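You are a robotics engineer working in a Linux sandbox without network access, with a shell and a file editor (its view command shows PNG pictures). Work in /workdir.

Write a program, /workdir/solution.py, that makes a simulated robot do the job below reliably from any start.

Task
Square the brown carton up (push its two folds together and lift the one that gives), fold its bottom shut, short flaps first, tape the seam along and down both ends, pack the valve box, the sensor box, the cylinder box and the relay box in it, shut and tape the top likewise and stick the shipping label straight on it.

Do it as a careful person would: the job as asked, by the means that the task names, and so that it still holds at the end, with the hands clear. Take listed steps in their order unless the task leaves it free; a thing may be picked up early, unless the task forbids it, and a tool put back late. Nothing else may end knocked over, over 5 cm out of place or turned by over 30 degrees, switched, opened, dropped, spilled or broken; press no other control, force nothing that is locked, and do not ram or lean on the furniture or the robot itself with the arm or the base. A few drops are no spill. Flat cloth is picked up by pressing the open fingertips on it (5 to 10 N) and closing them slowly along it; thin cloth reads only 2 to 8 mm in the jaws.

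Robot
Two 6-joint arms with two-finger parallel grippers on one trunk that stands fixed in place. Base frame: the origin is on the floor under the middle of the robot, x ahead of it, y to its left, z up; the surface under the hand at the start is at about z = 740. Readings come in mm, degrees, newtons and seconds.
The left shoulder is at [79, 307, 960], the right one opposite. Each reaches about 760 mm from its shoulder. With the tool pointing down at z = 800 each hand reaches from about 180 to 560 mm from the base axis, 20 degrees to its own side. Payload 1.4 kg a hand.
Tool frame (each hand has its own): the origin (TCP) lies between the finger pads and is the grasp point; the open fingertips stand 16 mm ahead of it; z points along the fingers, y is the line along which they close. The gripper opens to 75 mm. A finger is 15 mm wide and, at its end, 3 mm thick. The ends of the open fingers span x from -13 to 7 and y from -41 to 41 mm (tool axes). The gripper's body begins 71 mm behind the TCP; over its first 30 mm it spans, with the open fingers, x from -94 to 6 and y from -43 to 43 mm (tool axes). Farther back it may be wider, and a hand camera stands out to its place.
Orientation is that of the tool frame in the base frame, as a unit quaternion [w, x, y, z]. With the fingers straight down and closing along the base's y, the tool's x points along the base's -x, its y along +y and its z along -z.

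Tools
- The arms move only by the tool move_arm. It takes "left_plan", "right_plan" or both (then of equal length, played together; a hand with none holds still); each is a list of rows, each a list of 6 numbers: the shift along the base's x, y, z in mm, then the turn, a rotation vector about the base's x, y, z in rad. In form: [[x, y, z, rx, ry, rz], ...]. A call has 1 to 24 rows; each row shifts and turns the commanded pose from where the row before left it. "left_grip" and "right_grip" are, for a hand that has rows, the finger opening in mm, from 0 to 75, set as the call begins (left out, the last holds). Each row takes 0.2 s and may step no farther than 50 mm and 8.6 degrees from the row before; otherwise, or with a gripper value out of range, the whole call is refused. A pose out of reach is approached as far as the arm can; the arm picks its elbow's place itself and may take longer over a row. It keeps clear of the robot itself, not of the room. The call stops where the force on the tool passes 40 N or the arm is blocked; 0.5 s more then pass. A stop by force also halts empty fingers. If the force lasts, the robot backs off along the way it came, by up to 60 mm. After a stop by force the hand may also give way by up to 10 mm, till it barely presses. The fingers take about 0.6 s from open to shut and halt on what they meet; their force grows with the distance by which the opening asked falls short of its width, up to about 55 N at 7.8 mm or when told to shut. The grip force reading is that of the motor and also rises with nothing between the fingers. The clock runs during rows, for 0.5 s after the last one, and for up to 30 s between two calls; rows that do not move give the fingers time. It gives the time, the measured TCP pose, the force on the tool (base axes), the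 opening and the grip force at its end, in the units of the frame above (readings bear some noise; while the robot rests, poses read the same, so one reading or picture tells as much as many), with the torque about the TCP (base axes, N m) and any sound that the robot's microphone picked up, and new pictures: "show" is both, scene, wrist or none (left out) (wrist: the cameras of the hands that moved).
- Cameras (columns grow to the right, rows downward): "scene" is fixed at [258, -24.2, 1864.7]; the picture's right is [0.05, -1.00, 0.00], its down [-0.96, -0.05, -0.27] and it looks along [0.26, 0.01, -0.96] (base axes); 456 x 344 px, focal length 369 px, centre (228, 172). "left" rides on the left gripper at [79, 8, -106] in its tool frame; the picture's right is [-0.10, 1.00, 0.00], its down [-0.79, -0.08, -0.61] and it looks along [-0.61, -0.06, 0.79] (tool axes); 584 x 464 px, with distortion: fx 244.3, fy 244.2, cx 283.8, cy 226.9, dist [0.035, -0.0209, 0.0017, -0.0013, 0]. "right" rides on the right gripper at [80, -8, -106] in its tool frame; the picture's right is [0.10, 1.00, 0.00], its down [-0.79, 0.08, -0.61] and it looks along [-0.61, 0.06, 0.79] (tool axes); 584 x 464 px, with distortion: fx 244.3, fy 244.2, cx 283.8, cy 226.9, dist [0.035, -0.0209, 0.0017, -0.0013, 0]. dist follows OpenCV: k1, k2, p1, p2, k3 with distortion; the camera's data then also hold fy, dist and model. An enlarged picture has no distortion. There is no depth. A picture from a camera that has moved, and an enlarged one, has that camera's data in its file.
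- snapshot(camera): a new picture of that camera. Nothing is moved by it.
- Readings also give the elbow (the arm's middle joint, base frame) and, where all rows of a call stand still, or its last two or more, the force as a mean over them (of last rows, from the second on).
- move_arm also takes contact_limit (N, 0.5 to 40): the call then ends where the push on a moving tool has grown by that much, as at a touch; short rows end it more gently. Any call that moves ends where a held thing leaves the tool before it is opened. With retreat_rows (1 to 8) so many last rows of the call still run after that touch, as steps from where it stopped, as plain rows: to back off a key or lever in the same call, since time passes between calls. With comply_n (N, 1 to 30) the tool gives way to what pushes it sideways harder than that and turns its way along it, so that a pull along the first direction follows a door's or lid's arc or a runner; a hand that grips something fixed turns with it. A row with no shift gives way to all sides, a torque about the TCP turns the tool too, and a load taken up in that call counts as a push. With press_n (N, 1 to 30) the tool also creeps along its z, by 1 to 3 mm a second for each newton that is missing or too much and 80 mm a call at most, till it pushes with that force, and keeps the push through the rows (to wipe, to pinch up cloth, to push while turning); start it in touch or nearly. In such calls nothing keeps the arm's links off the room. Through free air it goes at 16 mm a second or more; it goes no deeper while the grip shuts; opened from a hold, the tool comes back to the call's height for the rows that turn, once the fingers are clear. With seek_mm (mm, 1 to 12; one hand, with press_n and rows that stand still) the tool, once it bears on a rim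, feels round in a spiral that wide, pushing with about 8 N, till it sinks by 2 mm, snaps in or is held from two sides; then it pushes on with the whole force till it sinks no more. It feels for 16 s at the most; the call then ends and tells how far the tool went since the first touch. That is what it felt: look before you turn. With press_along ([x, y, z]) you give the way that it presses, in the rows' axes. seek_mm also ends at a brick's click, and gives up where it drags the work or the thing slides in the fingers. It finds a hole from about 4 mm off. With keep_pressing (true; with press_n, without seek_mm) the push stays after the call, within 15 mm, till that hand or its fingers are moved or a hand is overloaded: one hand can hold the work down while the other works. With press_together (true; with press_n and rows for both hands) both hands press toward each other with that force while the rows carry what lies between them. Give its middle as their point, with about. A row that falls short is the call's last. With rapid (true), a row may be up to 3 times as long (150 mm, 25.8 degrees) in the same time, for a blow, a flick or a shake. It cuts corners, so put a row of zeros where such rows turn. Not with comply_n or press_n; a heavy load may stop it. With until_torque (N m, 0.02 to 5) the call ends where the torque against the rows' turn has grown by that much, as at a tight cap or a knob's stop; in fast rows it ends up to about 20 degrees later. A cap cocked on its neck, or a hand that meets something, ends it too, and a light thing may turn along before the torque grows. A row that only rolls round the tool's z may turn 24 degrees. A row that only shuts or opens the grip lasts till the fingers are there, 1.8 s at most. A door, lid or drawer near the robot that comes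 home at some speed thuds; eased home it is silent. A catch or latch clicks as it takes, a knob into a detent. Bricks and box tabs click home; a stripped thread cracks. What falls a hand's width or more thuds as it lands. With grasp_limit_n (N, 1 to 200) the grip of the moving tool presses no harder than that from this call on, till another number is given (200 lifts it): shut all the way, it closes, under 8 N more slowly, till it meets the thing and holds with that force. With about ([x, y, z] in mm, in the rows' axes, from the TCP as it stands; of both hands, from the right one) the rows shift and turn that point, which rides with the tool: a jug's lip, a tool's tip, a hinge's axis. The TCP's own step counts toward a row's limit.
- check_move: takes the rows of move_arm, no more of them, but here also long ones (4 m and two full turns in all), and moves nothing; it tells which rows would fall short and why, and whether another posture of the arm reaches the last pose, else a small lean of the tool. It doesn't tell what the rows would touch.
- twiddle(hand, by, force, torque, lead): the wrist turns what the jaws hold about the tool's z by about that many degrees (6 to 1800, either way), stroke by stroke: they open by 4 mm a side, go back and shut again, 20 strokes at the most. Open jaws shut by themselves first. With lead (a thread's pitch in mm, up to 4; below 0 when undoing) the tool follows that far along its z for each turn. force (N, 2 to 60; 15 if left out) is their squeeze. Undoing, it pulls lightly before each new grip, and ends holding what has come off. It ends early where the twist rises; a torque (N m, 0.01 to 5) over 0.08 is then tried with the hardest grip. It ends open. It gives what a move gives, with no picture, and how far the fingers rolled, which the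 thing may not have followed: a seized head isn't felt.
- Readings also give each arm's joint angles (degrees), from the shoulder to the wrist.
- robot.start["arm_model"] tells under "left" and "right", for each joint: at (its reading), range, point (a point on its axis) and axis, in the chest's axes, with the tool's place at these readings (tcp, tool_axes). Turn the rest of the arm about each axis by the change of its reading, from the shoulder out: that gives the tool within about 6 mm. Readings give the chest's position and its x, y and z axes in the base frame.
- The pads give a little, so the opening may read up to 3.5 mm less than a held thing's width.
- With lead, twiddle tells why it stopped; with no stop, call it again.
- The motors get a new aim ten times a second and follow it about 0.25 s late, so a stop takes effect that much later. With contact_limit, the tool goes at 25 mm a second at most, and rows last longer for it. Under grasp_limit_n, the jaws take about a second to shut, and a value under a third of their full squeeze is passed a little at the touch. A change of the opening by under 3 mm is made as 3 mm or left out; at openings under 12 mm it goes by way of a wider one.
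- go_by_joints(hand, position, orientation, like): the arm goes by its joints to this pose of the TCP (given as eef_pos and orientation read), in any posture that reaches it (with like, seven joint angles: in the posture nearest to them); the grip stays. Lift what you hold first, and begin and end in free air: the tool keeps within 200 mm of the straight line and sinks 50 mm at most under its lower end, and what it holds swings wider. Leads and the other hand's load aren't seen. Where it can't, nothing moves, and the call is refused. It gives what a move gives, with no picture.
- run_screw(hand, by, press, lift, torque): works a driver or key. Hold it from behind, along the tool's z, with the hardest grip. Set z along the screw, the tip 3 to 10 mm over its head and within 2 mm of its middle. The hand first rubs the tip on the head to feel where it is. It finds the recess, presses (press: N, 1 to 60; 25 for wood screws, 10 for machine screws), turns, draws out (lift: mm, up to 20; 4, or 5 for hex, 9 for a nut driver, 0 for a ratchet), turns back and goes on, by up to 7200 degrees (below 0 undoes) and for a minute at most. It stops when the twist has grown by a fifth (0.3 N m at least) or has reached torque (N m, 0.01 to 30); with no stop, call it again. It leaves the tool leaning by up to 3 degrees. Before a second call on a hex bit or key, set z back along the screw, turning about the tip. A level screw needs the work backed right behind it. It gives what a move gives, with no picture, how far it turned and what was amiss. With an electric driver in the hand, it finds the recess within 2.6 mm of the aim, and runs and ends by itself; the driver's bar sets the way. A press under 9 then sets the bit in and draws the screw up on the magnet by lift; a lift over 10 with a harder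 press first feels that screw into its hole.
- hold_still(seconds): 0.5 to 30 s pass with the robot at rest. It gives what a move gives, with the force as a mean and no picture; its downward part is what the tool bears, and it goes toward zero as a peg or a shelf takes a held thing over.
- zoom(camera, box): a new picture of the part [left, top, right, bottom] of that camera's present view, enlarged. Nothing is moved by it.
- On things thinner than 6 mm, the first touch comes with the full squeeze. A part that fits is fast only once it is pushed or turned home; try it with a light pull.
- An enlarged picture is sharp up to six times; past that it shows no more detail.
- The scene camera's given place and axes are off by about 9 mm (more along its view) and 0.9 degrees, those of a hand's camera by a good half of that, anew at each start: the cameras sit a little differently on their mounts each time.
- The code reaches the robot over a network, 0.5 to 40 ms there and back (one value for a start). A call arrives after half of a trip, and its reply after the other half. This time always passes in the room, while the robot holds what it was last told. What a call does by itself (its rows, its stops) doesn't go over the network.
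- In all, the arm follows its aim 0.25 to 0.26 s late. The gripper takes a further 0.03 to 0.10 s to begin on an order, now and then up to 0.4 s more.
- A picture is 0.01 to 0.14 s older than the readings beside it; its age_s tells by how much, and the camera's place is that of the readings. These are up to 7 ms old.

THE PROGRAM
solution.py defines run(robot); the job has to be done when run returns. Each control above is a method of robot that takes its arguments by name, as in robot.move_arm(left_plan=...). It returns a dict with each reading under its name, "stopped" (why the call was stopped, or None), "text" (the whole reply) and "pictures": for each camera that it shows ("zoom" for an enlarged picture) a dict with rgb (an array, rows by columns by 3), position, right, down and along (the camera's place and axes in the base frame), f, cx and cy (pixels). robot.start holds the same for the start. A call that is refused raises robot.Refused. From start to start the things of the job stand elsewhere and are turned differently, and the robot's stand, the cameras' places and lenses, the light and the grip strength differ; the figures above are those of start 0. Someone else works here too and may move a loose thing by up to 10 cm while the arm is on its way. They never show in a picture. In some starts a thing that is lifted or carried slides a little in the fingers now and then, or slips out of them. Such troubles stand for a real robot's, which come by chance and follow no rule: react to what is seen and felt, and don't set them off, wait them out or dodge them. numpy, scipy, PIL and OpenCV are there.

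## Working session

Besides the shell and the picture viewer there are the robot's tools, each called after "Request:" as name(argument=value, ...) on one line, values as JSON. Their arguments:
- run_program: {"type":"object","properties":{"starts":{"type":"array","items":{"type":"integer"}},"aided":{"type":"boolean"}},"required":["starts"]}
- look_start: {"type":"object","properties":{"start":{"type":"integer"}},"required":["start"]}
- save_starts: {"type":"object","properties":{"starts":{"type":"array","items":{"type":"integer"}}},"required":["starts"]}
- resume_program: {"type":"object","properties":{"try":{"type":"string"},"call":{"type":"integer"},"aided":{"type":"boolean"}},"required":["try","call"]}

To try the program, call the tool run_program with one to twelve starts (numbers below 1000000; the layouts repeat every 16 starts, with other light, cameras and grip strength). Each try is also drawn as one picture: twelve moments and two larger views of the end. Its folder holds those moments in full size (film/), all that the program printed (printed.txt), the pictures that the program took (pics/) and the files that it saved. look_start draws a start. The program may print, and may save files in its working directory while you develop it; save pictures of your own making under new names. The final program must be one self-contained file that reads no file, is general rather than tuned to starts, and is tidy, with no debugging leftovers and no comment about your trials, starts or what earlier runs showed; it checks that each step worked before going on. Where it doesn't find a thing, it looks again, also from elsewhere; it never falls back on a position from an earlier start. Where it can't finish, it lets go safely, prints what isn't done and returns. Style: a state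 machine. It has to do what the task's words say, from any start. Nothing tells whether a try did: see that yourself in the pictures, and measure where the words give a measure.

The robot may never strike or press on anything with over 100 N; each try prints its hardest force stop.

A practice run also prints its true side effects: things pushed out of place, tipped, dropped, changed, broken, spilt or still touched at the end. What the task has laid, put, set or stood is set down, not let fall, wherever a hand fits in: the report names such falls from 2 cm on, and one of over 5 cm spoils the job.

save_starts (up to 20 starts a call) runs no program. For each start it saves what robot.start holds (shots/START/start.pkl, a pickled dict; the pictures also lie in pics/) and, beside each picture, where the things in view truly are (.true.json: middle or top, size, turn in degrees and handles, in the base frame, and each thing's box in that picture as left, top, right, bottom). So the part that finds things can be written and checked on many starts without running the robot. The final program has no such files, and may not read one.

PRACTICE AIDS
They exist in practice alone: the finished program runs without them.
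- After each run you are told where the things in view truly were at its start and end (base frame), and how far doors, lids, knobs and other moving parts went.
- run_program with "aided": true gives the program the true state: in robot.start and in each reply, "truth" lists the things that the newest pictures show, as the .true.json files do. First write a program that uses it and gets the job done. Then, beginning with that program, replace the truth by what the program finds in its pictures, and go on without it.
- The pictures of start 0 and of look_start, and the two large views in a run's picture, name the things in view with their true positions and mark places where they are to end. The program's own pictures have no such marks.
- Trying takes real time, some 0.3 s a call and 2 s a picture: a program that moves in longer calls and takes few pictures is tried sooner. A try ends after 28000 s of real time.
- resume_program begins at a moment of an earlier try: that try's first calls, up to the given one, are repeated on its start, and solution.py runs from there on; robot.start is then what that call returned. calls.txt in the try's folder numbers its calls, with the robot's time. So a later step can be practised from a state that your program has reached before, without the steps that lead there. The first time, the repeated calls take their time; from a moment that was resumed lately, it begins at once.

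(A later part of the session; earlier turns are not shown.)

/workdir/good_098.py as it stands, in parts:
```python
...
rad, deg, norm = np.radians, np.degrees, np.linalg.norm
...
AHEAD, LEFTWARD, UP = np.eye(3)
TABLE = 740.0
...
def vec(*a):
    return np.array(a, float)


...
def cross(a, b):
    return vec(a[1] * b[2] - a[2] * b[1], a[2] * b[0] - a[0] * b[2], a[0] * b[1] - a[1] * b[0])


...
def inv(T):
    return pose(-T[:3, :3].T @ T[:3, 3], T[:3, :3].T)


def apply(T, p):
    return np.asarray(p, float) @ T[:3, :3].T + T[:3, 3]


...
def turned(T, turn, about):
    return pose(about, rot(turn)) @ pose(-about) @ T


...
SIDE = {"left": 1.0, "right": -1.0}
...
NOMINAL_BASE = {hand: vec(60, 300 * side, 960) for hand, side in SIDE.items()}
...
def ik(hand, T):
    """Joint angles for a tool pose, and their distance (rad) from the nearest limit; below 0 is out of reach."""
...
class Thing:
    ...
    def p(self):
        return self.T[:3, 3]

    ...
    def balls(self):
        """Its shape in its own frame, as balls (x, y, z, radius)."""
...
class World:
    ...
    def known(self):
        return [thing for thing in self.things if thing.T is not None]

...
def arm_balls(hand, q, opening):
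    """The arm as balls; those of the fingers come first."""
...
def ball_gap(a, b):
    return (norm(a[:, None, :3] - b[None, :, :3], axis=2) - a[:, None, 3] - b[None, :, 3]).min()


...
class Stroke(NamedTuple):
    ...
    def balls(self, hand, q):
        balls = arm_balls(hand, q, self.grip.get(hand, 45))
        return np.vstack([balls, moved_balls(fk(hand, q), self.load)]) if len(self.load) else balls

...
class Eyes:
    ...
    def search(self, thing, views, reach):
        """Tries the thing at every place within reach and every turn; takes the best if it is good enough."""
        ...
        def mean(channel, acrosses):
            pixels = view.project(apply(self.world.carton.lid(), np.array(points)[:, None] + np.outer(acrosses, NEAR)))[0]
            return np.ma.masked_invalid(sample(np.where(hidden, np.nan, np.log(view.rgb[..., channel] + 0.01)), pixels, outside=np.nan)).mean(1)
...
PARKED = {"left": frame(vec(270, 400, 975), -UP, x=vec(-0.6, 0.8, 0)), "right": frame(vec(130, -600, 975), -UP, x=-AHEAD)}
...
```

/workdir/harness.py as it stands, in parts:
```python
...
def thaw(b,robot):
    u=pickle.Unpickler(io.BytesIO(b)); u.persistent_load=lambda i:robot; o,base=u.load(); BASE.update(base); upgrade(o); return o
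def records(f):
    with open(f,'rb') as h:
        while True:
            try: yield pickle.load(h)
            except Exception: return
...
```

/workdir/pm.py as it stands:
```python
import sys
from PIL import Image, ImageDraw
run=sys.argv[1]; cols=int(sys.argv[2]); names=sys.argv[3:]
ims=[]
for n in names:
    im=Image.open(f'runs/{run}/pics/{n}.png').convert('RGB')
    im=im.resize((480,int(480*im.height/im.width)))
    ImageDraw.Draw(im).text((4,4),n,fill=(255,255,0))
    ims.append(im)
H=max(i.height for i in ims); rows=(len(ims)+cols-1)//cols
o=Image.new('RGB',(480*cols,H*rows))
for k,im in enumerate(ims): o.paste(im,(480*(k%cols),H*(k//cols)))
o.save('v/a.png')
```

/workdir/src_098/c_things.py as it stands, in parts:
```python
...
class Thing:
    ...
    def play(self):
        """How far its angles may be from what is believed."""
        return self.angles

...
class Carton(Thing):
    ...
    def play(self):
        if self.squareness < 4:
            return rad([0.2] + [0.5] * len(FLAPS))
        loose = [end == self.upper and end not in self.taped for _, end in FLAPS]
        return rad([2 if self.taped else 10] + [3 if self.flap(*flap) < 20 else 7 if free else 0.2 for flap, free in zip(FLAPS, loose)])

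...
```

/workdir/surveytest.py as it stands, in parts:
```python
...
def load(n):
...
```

View /workdir/runs/103_start72/film.png

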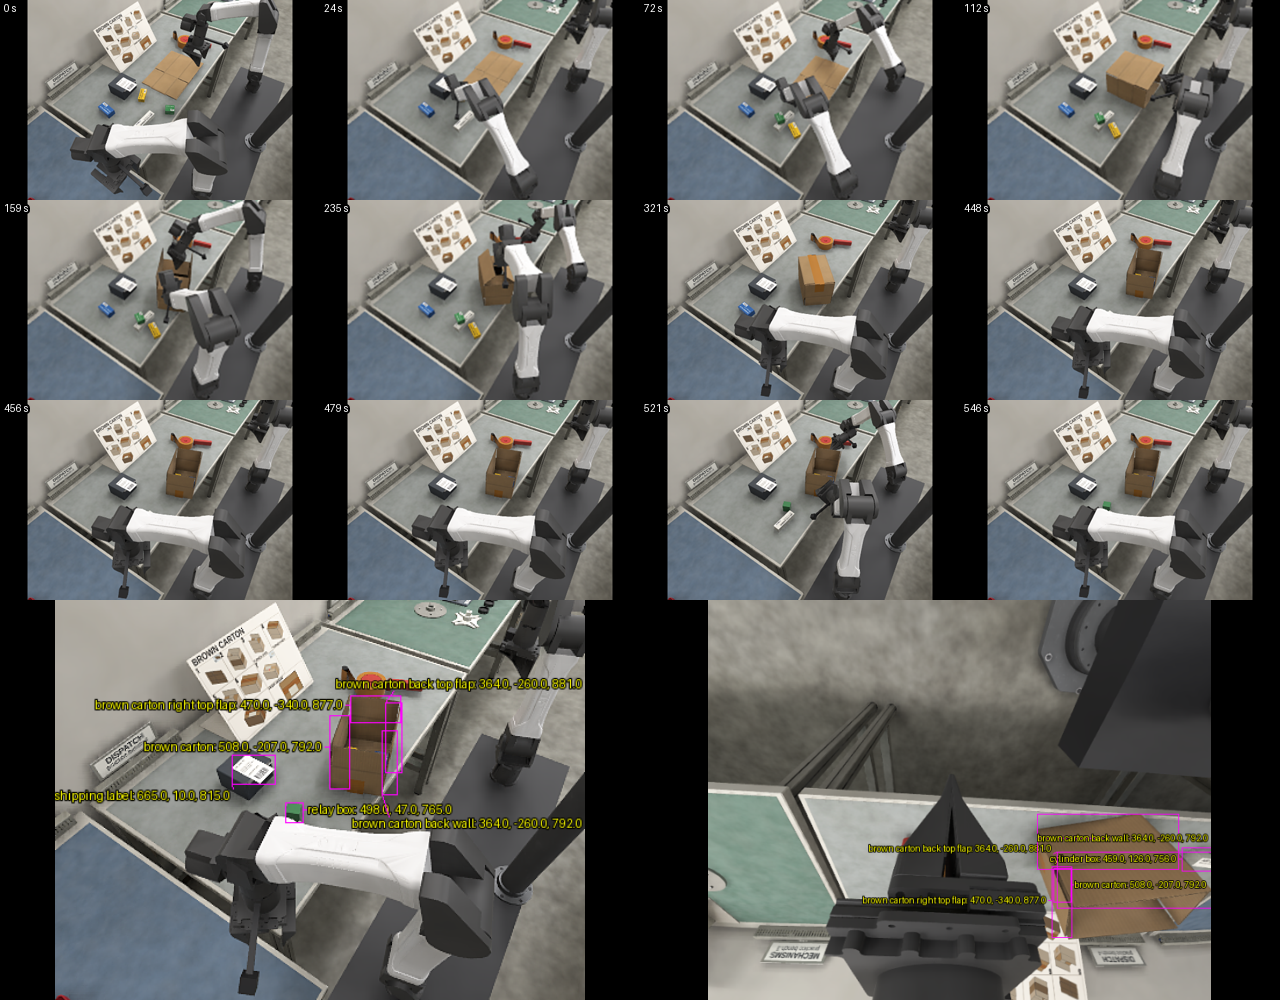

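View /workdir/runs/103_start80/film.png

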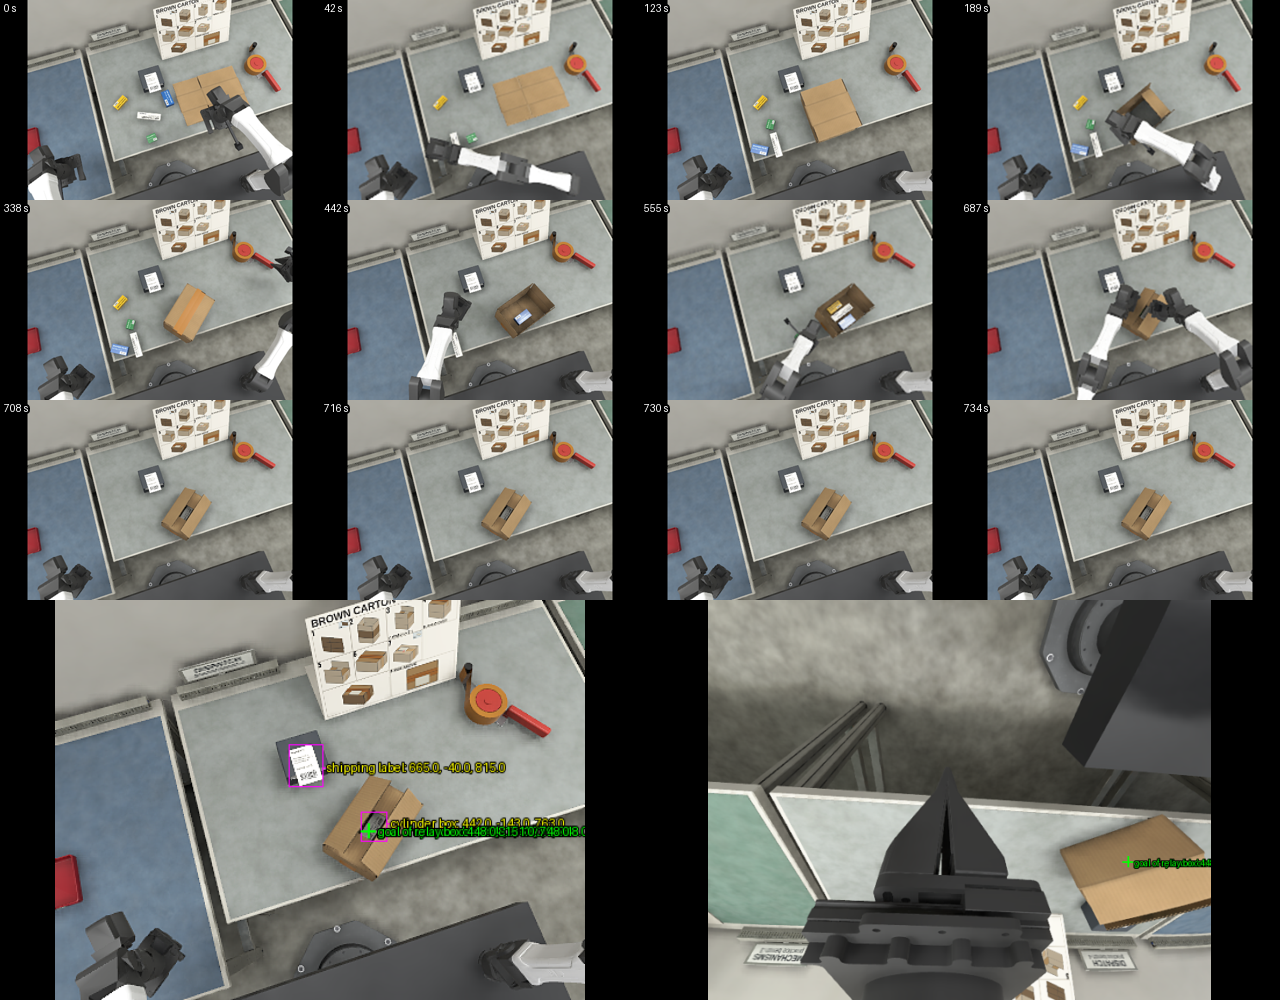

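```bash
cd /workdir && cp -r src src_103 && cp solution.py good_103.py && sed -n 16,100p src/e_strokes.py && sed -n 283,325p src/e_strokes.py
```

```text
def in_step(moments):
    return {hand: [moment[hand] for moment in moments] for hand in moments[0]}


def piece(ways, first, last=None):
    return {hand: way[first:last] for hand, way in ways.items()}


def pointing(lean, azimuth):
    """The direction that leans from straight down toward that azimuth."""
    return toward(-UP, toward(ALONG, NEAR, azimuth), lean)


def touching(p, into, z, x, newtons=0.0):
    """The shut fingertips pressing at p on a face."""
    R = frame(ZERO, z, x)[:3, :3]
    bulge = 8.5 * abs(R[:, 0] @ into) + 3 * abs(R[:, 1] @ into)
    return Push(pose(p - bulge * into, R) @ pose(vec(1.5, 0, 0) - TIP), newtons * into)


def looking(hand, T):
    return Stroke("look from elsewhere", T, choices(), lambda: {hand: [pose()]}, {hand: 75})


# ---- taking, setting down and dragging; a grip is the tool's pose in the thing's frame

# (skew, cant) in degrees; a far cant gives a loose fit, which only does for the left hand, since that merely hands things over
ASKEW = {"right": list(itertools.product((0, 8, -8, 16, -16, 24, -24), (0, 12, -12)))}
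ASKEW["left"] = ASKEW["right"] + list(itertools.product((0, 14, -14), (23, -23, 34, -34)))


def grips(thing):
    leans = choices(thing.holds(), (0, 15, -15, 28, -28, 40, -38, 48))
    return [(cost, frame(hold, toward(-UP, -x, lean), x=x)) for cost, hold, lean in leans for x in (AHEAD, -AHEAD)]


def taking(thing, offers, spare=26.0):
    """Down on a thing with one of the (cost, hand, grip) offered; if the jaws come askew, they turn it as they shut."""
    def make(hand, grip, skew, cant):
        T = turned(grip, rad(vec(cant, 0, skew)), grip[:3, 3])
        return {hand: [shifted(T, 45 * UP - 20 * T[:3, 2]), shifted(T, 25 * UP), T, shifted(T, 45 * UP)]}
    options = [(cost + 0.5 * abs(skew) + 1.5 * abs(cant), hand, grip, skew, cant) for cost, hand, grip in offers for skew, cant in ASKEW[hand]]
    opening = dict.fromkeys(SIDE, min(thing.width + spare, 75))
    return Stroke(f"take the {thing.name}", thing.T, options, make, opening, (thing.name, "table"), blocks=(BY_CHEST,))


def setting_down(thing, hand, grip, spots):
    def make(spot):
        return {hand: [shifted(spot @ grip, 45 * UP), shifted(spot @ grip, -2 * UP), shifted(spot @ grip, 55 * UP)]}
    return Stroke(f"set the {thing.name} down", pose(), spots, make, {hand: thing.width + 18}, ("table",), (thing.name,))


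def dragging(tool, moves, newtons, drag):
    """Fingers that come down, press, and take along through these moves what lies under them."""
    way = [move @ tool for move in moves]
    pulls = [drag * level(b[:3, 3] - a[:3, 3] + 1e-3) for a, b in zip([tool] + way, way)]
    return ([shifted(tool, 35 * UP), tool, Push(tool, -newtons * UP)] + [Push(T, pull - newtons * UP) for T, pull in zip(way, pulls)]
            + [Push(way[-1], -newtons * UP), way[-1], shifted(way[-1], 45 * UP)])


def sliding(carton, goal):
    """Two fingers can turn the flat carton only while it moves, so they go in loops where the straight way is too short."""
    loops = max(round((8 * deg(norm(turn_between(carton.T, goal))) - norm(goal[:3, 3] - carton.p)) / 100 + 0.3), 0)
    moves = [shifted(blend(carton.T, goal, t), bool(loops) * 17 * min(1, 6 * (1 - t)) * toward(AHEAD, LEFTWARD, 360 * loops * t)) @ inv(carton.T)
             for t in fractions(4 + 8 * loops)]

    def make(hand, offset, lean, azimuth):
        x = toward(AHEAD, LEFTWARD, azimuth)
        return {hand: dragging(touching(apply(carton.T, vec(offset, 6, 0)), -UP, toward(-UP, -x, lean), x).pose, moves, 8, 4)}
    options = [(*o, azimuth) for o in choices(("right", "left"), (0, 40), (0, 15, -15, 28)) for azimuth in range(0, 360, 30)]
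    return Stroke("slide the flat carton", pose(), options, make, dict.fromkeys(SIDE, 75), touch=("carton", "table"))


# ---- squaring up, standing and turning the carton

BESIDE, OVERBENT = 14.0, 134.0
AT_GOAL, LETTING_BACK = -7, -4  # the moments of squaring with which its last two parts begin


def on_fold(hand, p, lean, away, force=ZERO):
    """The foremost corner of the shut fingertips at p, facing the other hand."""
    inward = -SIDE[hand] * ALONG
    corner = vec(7, -3 * SIDE[hand], 16)
    T = frame(p, rx(-rad(away)) @ toward(-UP, inward, lean), x=rx(-rad(away)) @ (NEAR + 0.2 * inward))
    return Push(T @ pose(-corner), force, corner)
    floor: float = FLOOR


# The hand cannot reach the floor by the near wall, so the sensor box shoves the valve box there.
BERTHS = {"valve box": Berth(0, (12, 19)), "sensor box": Berth(0, (-42, 9, -48)),
          "cylinder box": Berth(-15, (2,)), "relay box": Berth(0, (-40, -47), FLOOR + BOXES["sensor box"][3])}
HAND_FITS = -6.0  # where the TCP lies along the carton when the hand and its camera are midway between the short flaps


def packing_grips(box):
    grip = frame(box.hold(HAND_FITS - BERTHS[box.name].along), -UP, x=AHEAD)
    return [(0, "right", pose(R=rz(turn)) @ grip) for turn in (0, np.pi)]


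def reaching_in(across):
    """The way to point at that place on the floor, with the palm clear of the far wall and the wrist of the far flap."""
    return pointing(np.interp(across, (-48, -20, 19), (15, 8, 5)), -90)


def packing(carton, box):
    berth, depth = BERTHS[box.name], box.hold(0)[2] - 4  # the hand sags as it takes a box
    along = np.clip(berth.along - box.grasp[0, 3], HAND_FITS - 4, HAND_FITS + 4)

    def at(across, lift):
        z = reaching_in(across)
        return frame(vec(along, across, berth.floor + box.half[2] - box.half[1] * z[1] + lift), z, x=ALONG) @ pose(-depth * UP)

    def make(lean):
        over, inside = (frame(vec(along, across, z), pointing(lean + 4, -90), x=ALONG) for across, z in ((0, FLAP + 45), (berth.across[0] / 2, 10)))
        down = at(berth.across[-1], 1)
        return {"right": [over, inside, at(berth.across[0], 38), *(at(across, 8) for across in berth.across), down, down @ pose(-35 * UP), inside, over]}
    return Stroke(f"pack the {box.name}", carton.lid(), choices((0, 8)), make, {}, ignore=("carton", "table", *BOXES))


def in_the_sweep(box, wall):
    """How far a packed box reaches into the way that this wall's short flap takes when it is creased."""
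    T = box.stowed
    depth = HINGE[wall] - HALF_HEIGHT - T[2, 3] - box.half[2]
    free = HALF_LENGTH - np.sqrt(max(FLAP ** 2 - depth ** 2, 0))
    return SIDE[wall] * T[0, 3] + np.abs(T[0, :3]) @ box.half - free


def nudging(carton, box, distance):
```

```bash
cd /workdir && sed -n 1,75p src/c_things.py; grep -n "^class Gun" -A32 src/c_things.py | cut -d- -f2-; grep -n "^class Box" -A42 src/c_things.py | cut -d- -f2-; for r in 73 75 76 80 81; do echo $r $(grep -m1 go_by_joints runs/103_start$r/calls.txt); done; cat > solution.py <<'E'
import sys; sys.path.insert(0,'/workdir')
from harness import play
def run(robot): play(robot,mishaps=4,until='square')
E
```

```text
from b_arms import *
# ---------------------------------------------------------------- the things

HALF_LENGTH, HALF_WIDTH, HALF_HEIGHT, BOARD, FLAP = 110.0, 75.0, 52.4, 3.4, 76.2
HINGE = {"left": 47.2, "right": 47.2, "front": 50.6, "back": 50.6}
TOP, BOTTOM = 1, -1
SHORT, LONG = ("left", "right"), ("front", "back")
SPRUNG = {SHORT: 58.0, LONG: 48.0}  # the angle to which a folded flap springs back
FLAPS = list(itertools.product(HINGE, (TOP, BOTTOM)))
BOXES = {"valve box": ("blue", 85, 45, 36), "sensor box": ("yellow", 80, 36, 28),
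         "cylinder box": ("white", 125, 34, 32), "relay box": ("green", 50, 40, 34)}
ROLLER, ROLLER_RADIUS = vec(141, -50, 0), 12.5
LABEL = vec(52, 32, 0.2)
CHEST = ("chest", pose(vec(0, 0, 680)), vec(155, 450, 200))
BY_CHEST = (*CHEST[:2], CHEST[2] + 18 * AHEAD)  # the robot keeps its fingers out of this
MAST = ("mast", pose(vec(-45, 0, 1200)), vec(45, 45, 320))


class Part(NamedTuple):
    """A block, or a drum round its z."""
    name: str
    colour: str
    pose: np.ndarray
    half: np.ndarray
    drum: bool = False


class Thing:
    """What is known of a thing: its pose, the angles of its moving parts and, in a hand, its pose in the tool frame."""
    name, balance, height = "", ZERO, 0.0
    range_x, grain, turns = (180, 820), 8.0, range(-180, 180, 8)  # where and how finely it is searched for
    stands_out_to, hollow = np.inf, 0.0
    swivel, flop = 8.0, 1.0  # by how many degrees it may turn between the fingers, and bend across them
    slides = 14 * UP, 14 * AHEAD, -14 * AHEAD
    sheet = False  # the camera of the hand that holds a sheet sees only its edge

    def __init__(self):
        self.T, self.angles = None, np.zeros(0)
        self.hand, self.grasp = None, None
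        self.dropped, self.perch = False, 0.0  # the height of what it has fallen on
        self.home, self.borrowed = None, False

    @property
    def p(self):
        return self.T[:3, 3]

    @property
    def yaw(self):
        return heading(self.T[:3, 0])

    @property
    def at_home(self):
        return self.home is not None and span(self.T, self.home, 40, 25) < 1

    @property
    def place(self):
        """Where it is put back if it is taken now."""
        return self.home if self.at_home else self.T

    def at(self, T):
        twin = copy.copy(self)
        twin.T, twin.angles = T, self.angles.copy()
        return twin

    def become(self, twin):
        vars(self).update(vars(twin))

    def bent(self, changes):
        twin = self.at(self.T)
        twin.angles += changes
        return twin

    def play(self):
        """How far its angles may be from what is believed."""
        return self.angles
246:class Gun(Thing):
    """x runs from the handle to the roller; it lies with z up."""
    name, squeeze, weight, width, balance = "tape gun", 200, 4.2, 24.0, vec(15, 0, 0)
    height = 29.0

    def parts(self):
        roll, roller = ("brown", "brown") if self.hand else ("orange", "dark")  # held up, the roll gleams and tape covers the roller
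        return [Part("roll", roll, pose(vec(37, 9.5, 0)), vec(53, 53, 24), True),
                Part("hub", "red", pose(vec(37, 9.5, 24)), vec(37, 37, 0.5), True),
                Part("handle", "red", pose(vec(-89, -17, 0)), vec(63, 10.5, 14.5)),
                Part("roller", roller, pose(ROLLER), vec(ROLLER_RADIUS, ROLLER_RADIUS, 26), True),
                Part("blade", "", pose(vec(112, -28, 0)), vec(20, 9, 27))]

    def holds(self):
        return [vec(-64, -17, -6), vec(-85, -17, -6)]


class Feeder(Thing):
    """x runs from the label's free end to the back; the angles tell how far the label lies aside (in 100 mm) and askew."""
    name, height = "feeder", 37.4

    def __init__(self):
        super().__init__()
        self.angles, self.loaded = np.zeros(3), True

    def play(self):
        return vec(0.02, 0.04, 0.07)

    def offered(self):
        return pose(vec(100 * self.angles[0] - 31, 100 * self.angles[1], self.height + LABEL[2]), rz(self.angles[2]))

    def parts(self):
        return [Part("label", "white", self.offered(), LABEL)] * self.loaded + [Part("body", "dark", pose(vec(2, 0, 0)), vec(55, 60, self.height))]
209:class Box(Thing):
    """Once it is packed, stowed is its pose in the frame of the carton's lid."""
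    squeeze, weight, grain, turns, swivel, slides = 25, 0.9, 6.0, range(-90, 90, 10), 22.0, ()

    def __init__(self, name):
        super().__init__()
        self.name, self.colour, self.half = name, BOXES[name][0], vec(*BOXES[name][1:]) / 2
        self.stowed = None

    @property
    def width(self):
        return 2 * self.half[1]

    @property
    def height(self):
        return self.half[2]

    def parts(self):
        if self.colour == "white":
            return [Part("top", "white", pose(self.half * UP), vec(*self.half[:2], 0.2)), Part("sides", "", pose(), self.half)]
        return [Part("", self.colour, pose(), self.half)]

    def shapes(self):
        """On its base; after a fall also on its side or its end."""
        for cost, order in ((0, [0, 1, 2]), (0.04, [0, 2, 1]), (0.08, [1, 2, 0]))[:3 if self.dropped else 1]:
            twin = self.at(self.T)
            twin.half = np.sort(self.half)[::-1][order]
            yield cost, twin.at(twin.at_rest())

    def hold(self, x):
        return vec(x, 0, max(self.half[2] - 7, 25 - self.half[2]))

    def holds(self):
        """Where the TCP may take it, the best first."""
        return [self.hold(x) for x in (0, -20, 20) if abs(x) < self.half[0] - 15]


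class Gun(Thing):
    """x runs from the handle to the roller; it lies with z up."""
    name, squeeze, weight, width, balance = "tape gun", 200, 4.2, 24.0, vec(15, 0, 0)
    height = 29.0

    def parts(self):
73 96 154.2 s go_by_joints
75 15 28.1 s go_by_joints
76 565 860.5 s go_by_joints
80 218 334.1 s go_by_joints
81 12 21.3 s go_by_joints
```

Request:
run_program(starts=[72,75,81], aided=true)

```text
start 72: the program ran to its end; ended at 63 s after 40 calls; force stops 0; side effects: none; picture: runs/104_start72/film.png
truly, at the start (base frame, mm): brown carton middle [520.0, -205.0, 742.0], turned -90.0 degrees; valve box middle [675.0, 183.0, 758.0], turned -8.0 degrees; brown carton inside top [475.0, -205.0, 818.0], turned -90.0 degrees; sensor box middle [573.0, -12.0, 754.0], turned -66.0 degrees; cylinder box middle [459.0, 126.0, 756.0], turned 84.0 degrees; relay box middle [384.0, -9.0, 757.0], turned -151.0 degrees; shipping label middle [665.0, 10.0, 815.0], turned -90.0 degrees; brown carton front bottom flap middle [431.0, -205.0, 742.0], turned to 0.0 degrees (shut 90.0, open 0.0); brown carton left bottom flap middle [435.0, -170.0, 748.0], turned to 0.0 degrees (shut 90.0, open 0.0); brown carton back bottom flap middle [431.0, -355.0, 751.0], turned to 0.0 degrees (shut 90.0, open 0.0); brown carton left wall middle [520.0, -170.0, 748.0], turned to 2.0 degrees (shut 90.0, open 0.0); brown carton back wall middle [520.0, -355.0, 751.0], turned to 178.0 degrees (shut 90.0, open 0.0); brown carton left top flap middle [605.0, -170.0, 748.0], turned to 0.0 degrees (shut 90.0, open 0.0); brown carton front top flap middle [609.0, -205.0, 742.0], turned to 0.0 degrees (shut 90.0, open 0.0); brown carton back top flap middle [609.0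, -355.0, 751.0], turned to 0.0 degrees (shut 90.0, open 0.0)
truly, at the end (base frame, mm): brown carton middle [459.0, -177.0, 742.0], turned -88.0 degrees; valve box middle [675.0, 183.0, 758.0], turned -8.0 degrees; brown carton inside top [414.0, -178.0, 818.0], turned -88.0 degrees; sensor box middle [381.0, 142.0, 754.0], turned -31.0 degrees; cylinder box middle [459.0, 126.0, 756.0], turned 84.0 degrees; relay box middle [468.0, 142.0, 789.0], turned -30.0 degrees; shipping label middle [665.0, 10.0, 815.0], turned -90.0 degrees; brown carton right bottom flap middle [380.0, -365.0, 744.0], turned to -0.0 degrees (shut 90.0, open 0.0); brown carton back bottom flap middle [375.0, -330.0, 751.0], turned to 0.0 degrees (shut 90.0, open 0.0)
truly, parts that move: brown carton front bottom flap turns from 90 (shut) to 0 (open) degrees: 0 at the start, 0 to 0.1 on the way, 0.1 at the end; brown carton left bottom flap turns from 90 (shut) to 0 (open) degrees: 0 at the start, 0 to 0 on the way, 0 at the end; brown carton back bottom flap turns from 90 (shut) to 0 (open) degrees: 0 at the start, 0 to 0 on the way, 0 at the end; brown carton left wall turns from 90 (shut) to 0 (open) degrees: 2 at the start, 2 to 2 on the way, 2 at the end; brown carton back wall turns from 90 (shut) to 0 (open) degrees: 178 at the start, 178 to 178 on the way, 178 at the end; brown carton left top flap turns from 90 (shut) to 0 (open) degrees: 0 at the start, 0 to 0 on the way, 0 at the end; brown carton front top flap turns from 90 (shut) to 0 (open) degrees: 0 at the start, 0 to 0.1 on the way, 0.1 at the end; brown carton back top flap turns from 90 (shut) to 0 (open) degrees: 0 at the start, 0 to 0 on the way, 0 at the end

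start 75: the program ran to its end; ended at 60 s after 35 calls; force stops 0; side effects: none; picture: runs/104_start75/film.png
truly, at the start (base frame, mm): valve box middle [247.0, -40.0, 758.0], turned -88.0 degrees; brown carton inside top [387.0, -114.0, 818.0], turned -95.0 degrees; sensor box middle [334.0, 163.0, 754.0], turned -155.0 degrees; cylinder box middle [325.0, 285.0, 756.0], turned -54.0 degrees; relay box middle [586.0, 254.0, 757.0], turned -60.0 degrees; shipping label middle [450.0, 108.0, 815.0], turned -115.0 degrees; brown carton left bottom flap middle [350.0, -75.0, 748.0], turned to 0.0 degrees (shut 90.0, open 0.0); brown carton front bottom flap middle [343.0, -109.0, 742.0], turned to 0.0 degrees (shut 90.0, open 0.0); brown carton left wall middle [435.0, -83.0, 748.0], turned to 2.0 degrees (shut 90.0, open 0.0); brown carton back bottom flap middle [329.0, -259.0, 751.0], turned to 0.0 degrees (shut 90.0, open 0.0); brown carton back wall middle [417.0, -267.0, 751.0], turned to 178.0 degrees (shut 90.0, open 0.0); brown carton left top flap middle [519.0, -91.0, 748.0], turned to 0.0 degrees (shut 90.0, open 0.0); brown carton front top flap middle [520.0, -126.0, 742.0], turned to 0.0 degrees (shut 90.0, open 0.0); label feeder middle [478.0, 95.0, 777.0], turned -115.0 degrees; brown carton back top flap middle [505.0, -276.0, 751.0], turned to 0.0 degrees (shut 90.0, open 0.0); red scrap tray middle [420.0, 800.0, 752.0], turned -90.0 degrees
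truly, at the end (base frame, mm): brown carton middle [399.0, -184.0, 742.0], turned -97.0 degrees; valve box middle [271.0, 78.0, 758.0], turned 30.0 degrees; brown carton inside top [355.0, -178.0, 818.0], turned -97.0 degrees; sensor box middle [334.0, 163.0, 754.0], turned -155.0 degrees; cylinder box middle [325.0, 285.0, 756.0], turned -54.0 degrees; relay box middle [586.0, 254.0, 757.0], turned -60.0 degrees; shipping label middle [450.0, 108.0, 815.0], turned -115.0 degrees; brown carton right bottom flap middle [292.0, -357.0, 744.0], turned to 0.0 degrees (shut 90.0, open 0.0); red tape gun middle [419.0, -546.0, 769.0], turned 10.0 degrees; brown carton back bottom flap middle [293.0, -322.0, 751.0], turned to 0.0 degrees (shut 90.0, open 0.0); label feeder middle [478.0, 95.0, 777.0], turned -115.0 degrees; brown carton back wall middle [381.0, -333.0, 751.0], turned to 178.0 degrees (shut 90.0, open 0.0)
truly, parts that move: brown carton left bottom flap turns from 90 (shut) to 0 (open) degrees: 0 at the start, 0 to 0 on the way, 0 at the end; brown carton front bottom flap turns from 90 (shut) to 0 (open) degrees: 0 at the start, 0 to 0.1 on the way, 0.1 at the end; brown carton left wall turns from 90 (shut) to 0 (open) degrees: 2 at the start, 2 to 2 on the way, 2 at the end; brown carton back bottom flap turns from 90 (shut) to 0 (open) degrees: 0 at the start, 0 to 0 on the way, 0 at the end; brown carton back wall turns from 90 (shut) to 0 (open) degrees: 178 at the start, 178 to 178 on the way, 178 at the end; brown carton left top flap turns from 90 (shut) to 0 (open) degrees: 0 at the start, 0 to 0 on the way, 0 at the end; brown carton front top flap turns from 90 (shut) to 0 (open) degrees: 0 at the start, 0 to 0 on the way, 0 at the end; brown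 carton back top flap turns from 90 (shut) to 0 (open) degrees: 0 at the start, 0 to 0 on the way, 0 at the end
slide: no clear way to take the cylinder box

start 81: the program ran to its end; ended at 56 s after 35 calls; force stops 0; side effects: none; picture: runs/104_start81/film.png
truly, at the start (base frame, mm): brown carton middle [520.0, -205.0, 742.0], turned -90.0 degrees; valve box middle [457.0, 202.0, 758.0], turned -145.0 degrees; brown carton inside top [475.0, -205.0, 818.0], turned -90.0 degrees; sensor box middle [409.0, 15.0, 754.0], turned -85.0 degrees; cylinder box middle [610.0, 170.0, 756.0], turned 90.0 degrees; relay box middle [574.0, -47.0, 757.0], turned 66.0 degrees; shipping label middle [665.0, 10.0, 815.0], turned -90.0 degrees; brown carton front bottom flap middle [431.0, -205.0, 742.0], turned to 0.0 degrees (shut 90.0, open 0.0); brown carton left bottom flap middle [435.0, -170.0, 748.0], turned to 0.0 degrees (shut 90.0, open 0.0); brown carton back bottom flap middle [431.0, -355.0, 751.0], turned to 0.0 degrees (shut 90.0, open 0.0); brown carton left wall middle [520.0, -170.0, 748.0], turned to 2.0 degrees (shut 90.0, open 0.0); brown carton back wall middle [520.0, -355.0, 751.0], turned to 178.0 degrees (shut 90.0, open 0.0); brown carton left top flap middle [605.0, -170.0, 748.0], turned to 0.0 degrees (shut 90.0, open 0.0); brown carton front top flap middle [609.0, -205.0, 742.0], turned to 0.0 degrees (shut 90.0, open 0.0); brown carton back top flap middle [609.0, -355.0, 751.0], turned to 0.0 degrees (shut 90.0, open 0.0)
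truly, at the end (base frame, mm): brown carton middle [462.0, -186.0, 742.0], turned -89.0 degrees; valve box middle [457.0, 202.0, 758.0], turned -145.0 degrees; brown carton inside top [417.0, -187.0, 818.0], turned -89.0 degrees; sensor box middle [384.0, 136.0, 754.0], turned -30.0 degrees; cylinder box middle [610.0, 170.0, 756.0], turned 90.0 degrees; relay box middle [496.0, 135.0, 757.0], turned 60.0 degrees; shipping label middle [665.0, 10.0, 815.0], turned -90.0 degrees; brown carton right bottom flap middle [381.0, -373.0, 744.0], turned to -0.0 degrees (shut 90.0, open 0.0); brown carton back bottom flap middle [376.0, -338.0, 751.0], turned to 0.0 degrees (shut 90.0, open 0.0)
truly, parts that move: brown carton front bottom flap turns from 90 (shut) to 0 (open) degrees: 0 at the start, 0 to 0.1 on the way, 0.1 at the end; brown carton left bottom flap turns from 90 (shut) to 0 (open) degrees: 0 at the start, 0 to 0 on the way, 0 at the end; brown carton back bottom flap turns from 90 (shut) to 0 (open) degrees: 0 at the start, 0 to 0 on the way, 0 at the end; brown carton left wall turns from 90 (shut) to 0 (open) degrees: 2 at the start, 2 to 2 on the way, 2 at the end; brown carton back wall turns from 90 (shut) to 0 (open) degrees: 178 at the start, 178 to 178 on the way, 178 at the end; brown carton left top flap turns from 90 (shut) to 0 (open) degrees: 0 at the start, 0 to 0 on the way, 0 at the end; brown carton front top flap turns from 90 (shut) to 0 (open) degrees: 0 at the start, 0 to 0.1 on the way, 0.1 at the end; brown carton back top flap turns from 90 (shut) to 0 (open) degrees: 0 at the start, 0 to 0 on the way, 0 at the end
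```

```bash
cd /workdir && ./lg 104_start72 0 4 | cut -c1-420; ./lg 104_start72 | grep -i cyl | cut -c1-100 | tail -n +3; echo; ./lg 104_start75 0 16 | cut -c1-420; echo; ./lg 104_start81 4 12 | cut -c1-200; ./py pm.py 103_start81 3 $(ls runs/103_start81/pics | grep png | sed 's/.png//' | sed -n '6,8p'); cp v/a.png v/b.png; ./py - <<'E'
from PIL import Image
ims=[Image.open(f'/workdir/runs/{r}').convert('RGB').resize((480,362)) for r in ('104_start72/pics/002_scene.png','104_start75/pics/002_scene.png','104_start75/pics/000_left.png')]
b=Image.open('/workdir/v/b.png'); o=Image.new('RGB',(1440,362+b.height))
for k,i in enumerate(ims): o.paste(i,(480*k,0))
o.paste(b,(0,362)); o.save('/workdir/v/a.png')
E
```

```text
== [0] survey t0 wall0 pics0
 [1] park t2 L lag[1 -1 1] F[0 0 1] g74.9 R lag[-2 1 -5] F[-1 0 -5] g74.9 
 search carton 0.71 (516,-310,746) y90 roll90 sq2 
 search feeder 0.64 (692,-10,777) y-2
 search valve box 0.39 (672,164,758) y170
 search sensor box 0.62 (570,-34,754) y110
 search cylinder box 0.56 (798,-166,756) y90
 search relay box 0.31 None
 search cylinder box 0.56 (798,-166,756) y90
 reconsider cylinder box 0.72 same [62.5 17 16]
 [2] look cpu4.6 carton (523,-288,747) y90 roll90 sq2 err ? 661/675; feeder (703,2,778) y2 err ? 154/185; valve box (681,173,758) y170 err [6 -10.4 0] [-0.2 0 -1.9] 87/88; sensor box (577,-20,754) y115 err [4.5 -7.7 0] [-0.1 -0.1 0.6] 109/109; cylinder box (798,-157,755) y83 err [338.9 -282.7 -0.8] [0 -0.2 -0.6] 75/107; relay box ? MISSING 0/0;
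 [3] seek t9 R lag[2 1 1] F[0 0 0] g74.9 | (520,-280,746) y90 roll90 sq2 
 search relay box 0.44 (390,-16,757) y30
 reconsider cylinder box 0.72 same [62.5 17 16]
 [2] look cpu4.6 carton (523,-288,747) y90 roll90 sq2 err ? 661/675; feeder (703,2,778) y2 err ? 154
 refuted cylinder box 11/30
 search cylinder box 0.33 None

== [0] survey t0 wall0 pics0
 [1] park t3 L lag[2 0 0] F[0 0 1] g74.9 R lag[1 -1 2] F[0 0 0] g74.9 
 search carton 0.78 (432,-190,746) y85 roll90 sq2 
 search feeder 0.73 (484,94,777) y-26
 search valve box 0.70 (252,-40,758) y100
 search sensor box 0.65 (342,164,754) y30
 search cylinder box 0.55 (624,-340,756) y90
 search relay box 0.71 (588,254,757) y120
 search cylinder box 0.53 (624,-340,756) y90
 reconsider cylinder box 0.72 same [62.5 17 16]
 [2] look cpu4.5 carton (427,-190,747) y85 roll90 sq2 err ? 614/618; feeder (478,99,778) y-26 err [0 4.4 0.7] [0.2 -0.1 -1.1] 220/251; valve box (249,-37,758) y93 err [1.6 3.1 -0.4] [0 -0.1 1.1] 104/104; sensor box (335,165,754) y25 err [1.2 2 -0.2] [0 0 -0.4] 109/110; cylinder box (618,-334,755) y88 err [293.2 -619.1 -0.6] [0 -0.1 -37.5] 47/71; relay box (586,256,757) y120 err [0.2 2.4 0] [0 0 -0.2] 60/60;
 search board 0.86 (610,-192,740) y94
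 search tape gun 0.58 (412,-546,769) y6
 [3] look cpu0.5 tape gun (414,-543,769) y10 err [-4.7 2.7 0] [0 0 -0.4] 182/182;
== [3] slide t3 wall18 pics2
 [4] approach t18 L lag[2 0 1] F[0 0 0] g74.9 | (424,-193,746) y85 roll90 sq2 
 refuted cylinder box 17/44
 search cylinder box 0.45 (576,-244,756) y99
 [7] look l cpu0.7 valve box (247,-41,758) y93 err [-0.2 -1.3 0.1] [0 0 1.2] 37/37;
 [8] take t22 L lag[1 -2 0] F[0 0 0] g74.9 
 [9] grip t24 L lag[3 -1 2] F[0 0 1] g44.9 
 [10] take t25 L lag[0 0 3] F[0 0 1] g44.9 
 [11] set_down t30 L lag[3 0 2] F[0 0 2] g44.9 
 [12] set_down t32 L lag[1 -2 2] F[0 0 -2] g44.9 
 [13] set_down t33 L lag[1 -1 0] F[0 0 -1] g44.9 
 [14] let_go t34 L lag[3 -2 1] F[0 0 1] g64.8 
 [15] set_down t35 L lag[0 1 0] F[0 0 0] g64.8 
!! slide: no clear way to take the cylinder box
 [16] back_off t39 L lag[0 1 0] F[0 0 0] g64.8 R lag[1 -1 0] F[0 0 1] g74.9 

 [4] approach t11 L lag[2 1 0] F[0 1 0] g67.9 
 [7] look l cpu0.5 sensor box (407,19,754) y94 err [-1.9 3.7 0.1] [0 0 -0.5] 43/44;
 [8] take t14 L lag[-1 -2 0] F[0 0 0] g67.9 
 [9] grip t17 L lag[1 -3 5] F[0 0 2] g35.5 
 [10] take t18 L lag[-2 -1 -1] F[0 0 0] g35.5 
 [11] set_down t21 L lag[1 0 2] F[0 0 1] g35.5 
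 [12] set_down t22 L lag[2 -1 3] F[0 0 0] g35.5 
```

View /workdir/v/a.png

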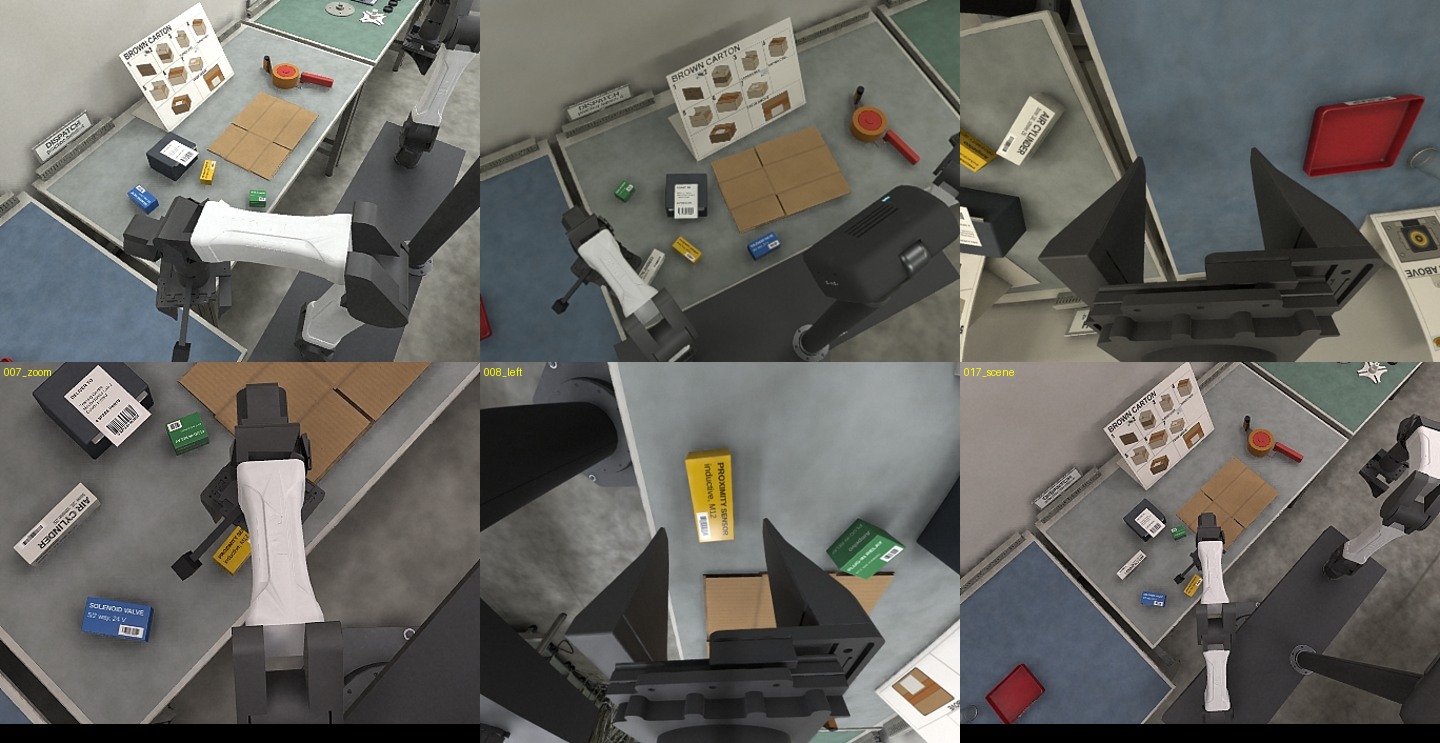

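```bash
cd /workdir && cp good_098.py solution.py; cat > parks.py <<'E'
from replay import *
import json,re
cams={}
for f in sorted(glob.glob('runs/*/pics/000_scene.json')):
    cams[int(re.search(r'start(\d+)',f)[1])]=vec(*json.load(open(f))['position'])
C=np.array(list(cams.values())); print(len(C),C.min(0),C.max(0))
def shade(eye,balls,pts):
    d=pts-eye; d/=norm(d,axis=1,keepdims=True); c=balls[:,:3]-eye
    return (norm(np.cross(c[None],d[:,None]),axis=2)<balls[:,3]+8).any(1).mean()
L=np.array([[x,y,TABLE+20] for x in range(260,700,20) for y in range(-120,340,20)])
W=np.array([[x,y,TABLE+z] for x in range(300,600,20) for y in range(-400,0,20) for z in (0,180)])
G=np.array([[x,y,TABLE+30] for x in range(300,700,20) for y in range(-750,-450,20)])
for hand,P in (('left',L),('right',G)):
  for a in (0,20,40,60,80):
    T=turned(PARKED[hand],rad(a)*SIDE[hand]*UP,NOMINAL_BASE[hand]); B=arm_balls(hand,ik(hand,T)[0],75)
    s=np.array([shade(e,B,P) for e in C]); w=np.array([shade(e,B,W) for e in C])
    print(hand,a,T[:3,3].round(),'mean %.3f >5%%: %d max %.2f | work %.3f %d %.2f'%(s.mean(),(s>.05).sum(),s.max(),w.mean(),(w>.05).sum(),w.max()), 'cam gap',min(ball_gap(B,vec(*e,0)[None]) for e in C).round())
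print({n:cams[n].round() for n in (53,59,72,75)})
seen=set()
for f in sorted(glob.glob('runs/09[57]*/rec.pkl')):
    run=f.split('/')[1]; n=int(run[-2:])
    j=next(thaw(d['job'],None) for k,c,d in records(f) if k=='state' and d['state']=='slide'); w=j.world
    if n%16 not in seen: seen.add(n%16); print(n%16,int(w.board.p[0]-w.near),min((apply(inv(w.board.T),t.p)[[1,0]].round().tolist(),t.name[:3]) for t in w.known()),end='; ')
E
./py parks.py; grep -h -m1 "look  *cpu" runs/09[1-9]*/log.txt runs/100*/log.txt | grep -o "[a-z]* box ([^;]*;" | awk '{split($NF,a,"[/;]"); r=(a[1]+3)/(a[2]+4); if (r<0.9) print $1,$NF,r}' | tr '\n' ' '
```

```text
82 [ -107.6 -1267.2  1465.9] [ 460.4  514.5 2224.2]
left 0 [270. 400. 975.] mean 0.017 >5%: 4 max 0.59 | work 0.000 0 0.01 cam gap 362.0
left 20 [223. 466. 975.] mean 0.006 >5%: 2 max 0.27 | work 0.000 0 0.00 cam gap 357.0
left 40 [157. 512. 975.] mean 0.001 >5%: 1 max 0.06 | work 0.000 0 0.00 cam gap 348.0
left 60 [ 78. 532. 975.] mean 0.000 >5%: 0 max 0.01 | work 0.000 0 0.00 cam gap 342.0
left 80 [ -2. 524. 975.] mean 0.000 >5%: 0 max 0.00 | work 0.000 0 0.00 cam gap 343.0
right 0 [ 130. -600.  975.] mean 0.005 >5%: 3 max 0.13 | work 0.004 2 0.19 cam gap 329.0
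right 20 [  23. -606.  975.] mean 0.000 >5%: 0 max 0.00 | work 0.000 0 0.00 cam gap 325.0
right 40 [ -79. -575.  975.] mean 0.000 >5%: 0 max 0.00 | work 0.000 0 0.00 cam gap 354.0
right 60 [-165. -511.  975.] mean 0.000 >5%: 0 max 0.00 | work 0.000 0 0.00 cam gap 391.0
right 80 [-223. -421.  975.] mean 0.000 >5%: 0 max 0.00 | work 0.000 0 0.00 cam gap 417.0
{53: array([ 175.,  288., 1785.]), 59: array([-108., -937., 2204.]), 72: array([  90.,  514., 1621.]), 75: array([-104.,  280., 2113.])}
2 476 ([111.0, 307.0], 'fee'); 3 444 ([82.0, 381.0], 'fee'); 4 366 ([70.0, 422.0], 'val'); 5 476 ([118.0, 308.0], 'fee'); 6 475 ([107.0, 308.0], 'fee'); 7 446 ([25.0, 438.0], 'fee'); 8 478 ([114.0, 313.0], 'fee'); 9 455 ([58.0, 379.0], 'fee'); 10 465 ([102.0, 343.0], 'fee'); 11 422 ([-14.0, 454.0], 'rel'); 12 442 ([-25.0, 455.0], 'sen'); 13 476 ([94.0, 190.0], 'fee'); 14 479 ([93.0, 413.0], 'val'); 15 411 ([81.0, 282.0], 'fee'); 0 480 ([117.0, 308.0], 'fee'); 1 479 ([113.0, 307.0], 'fee'); valve 82/103; 0.794393 sensor 65/101; 0.647619 cylinder 111/126; 0.876923 
```

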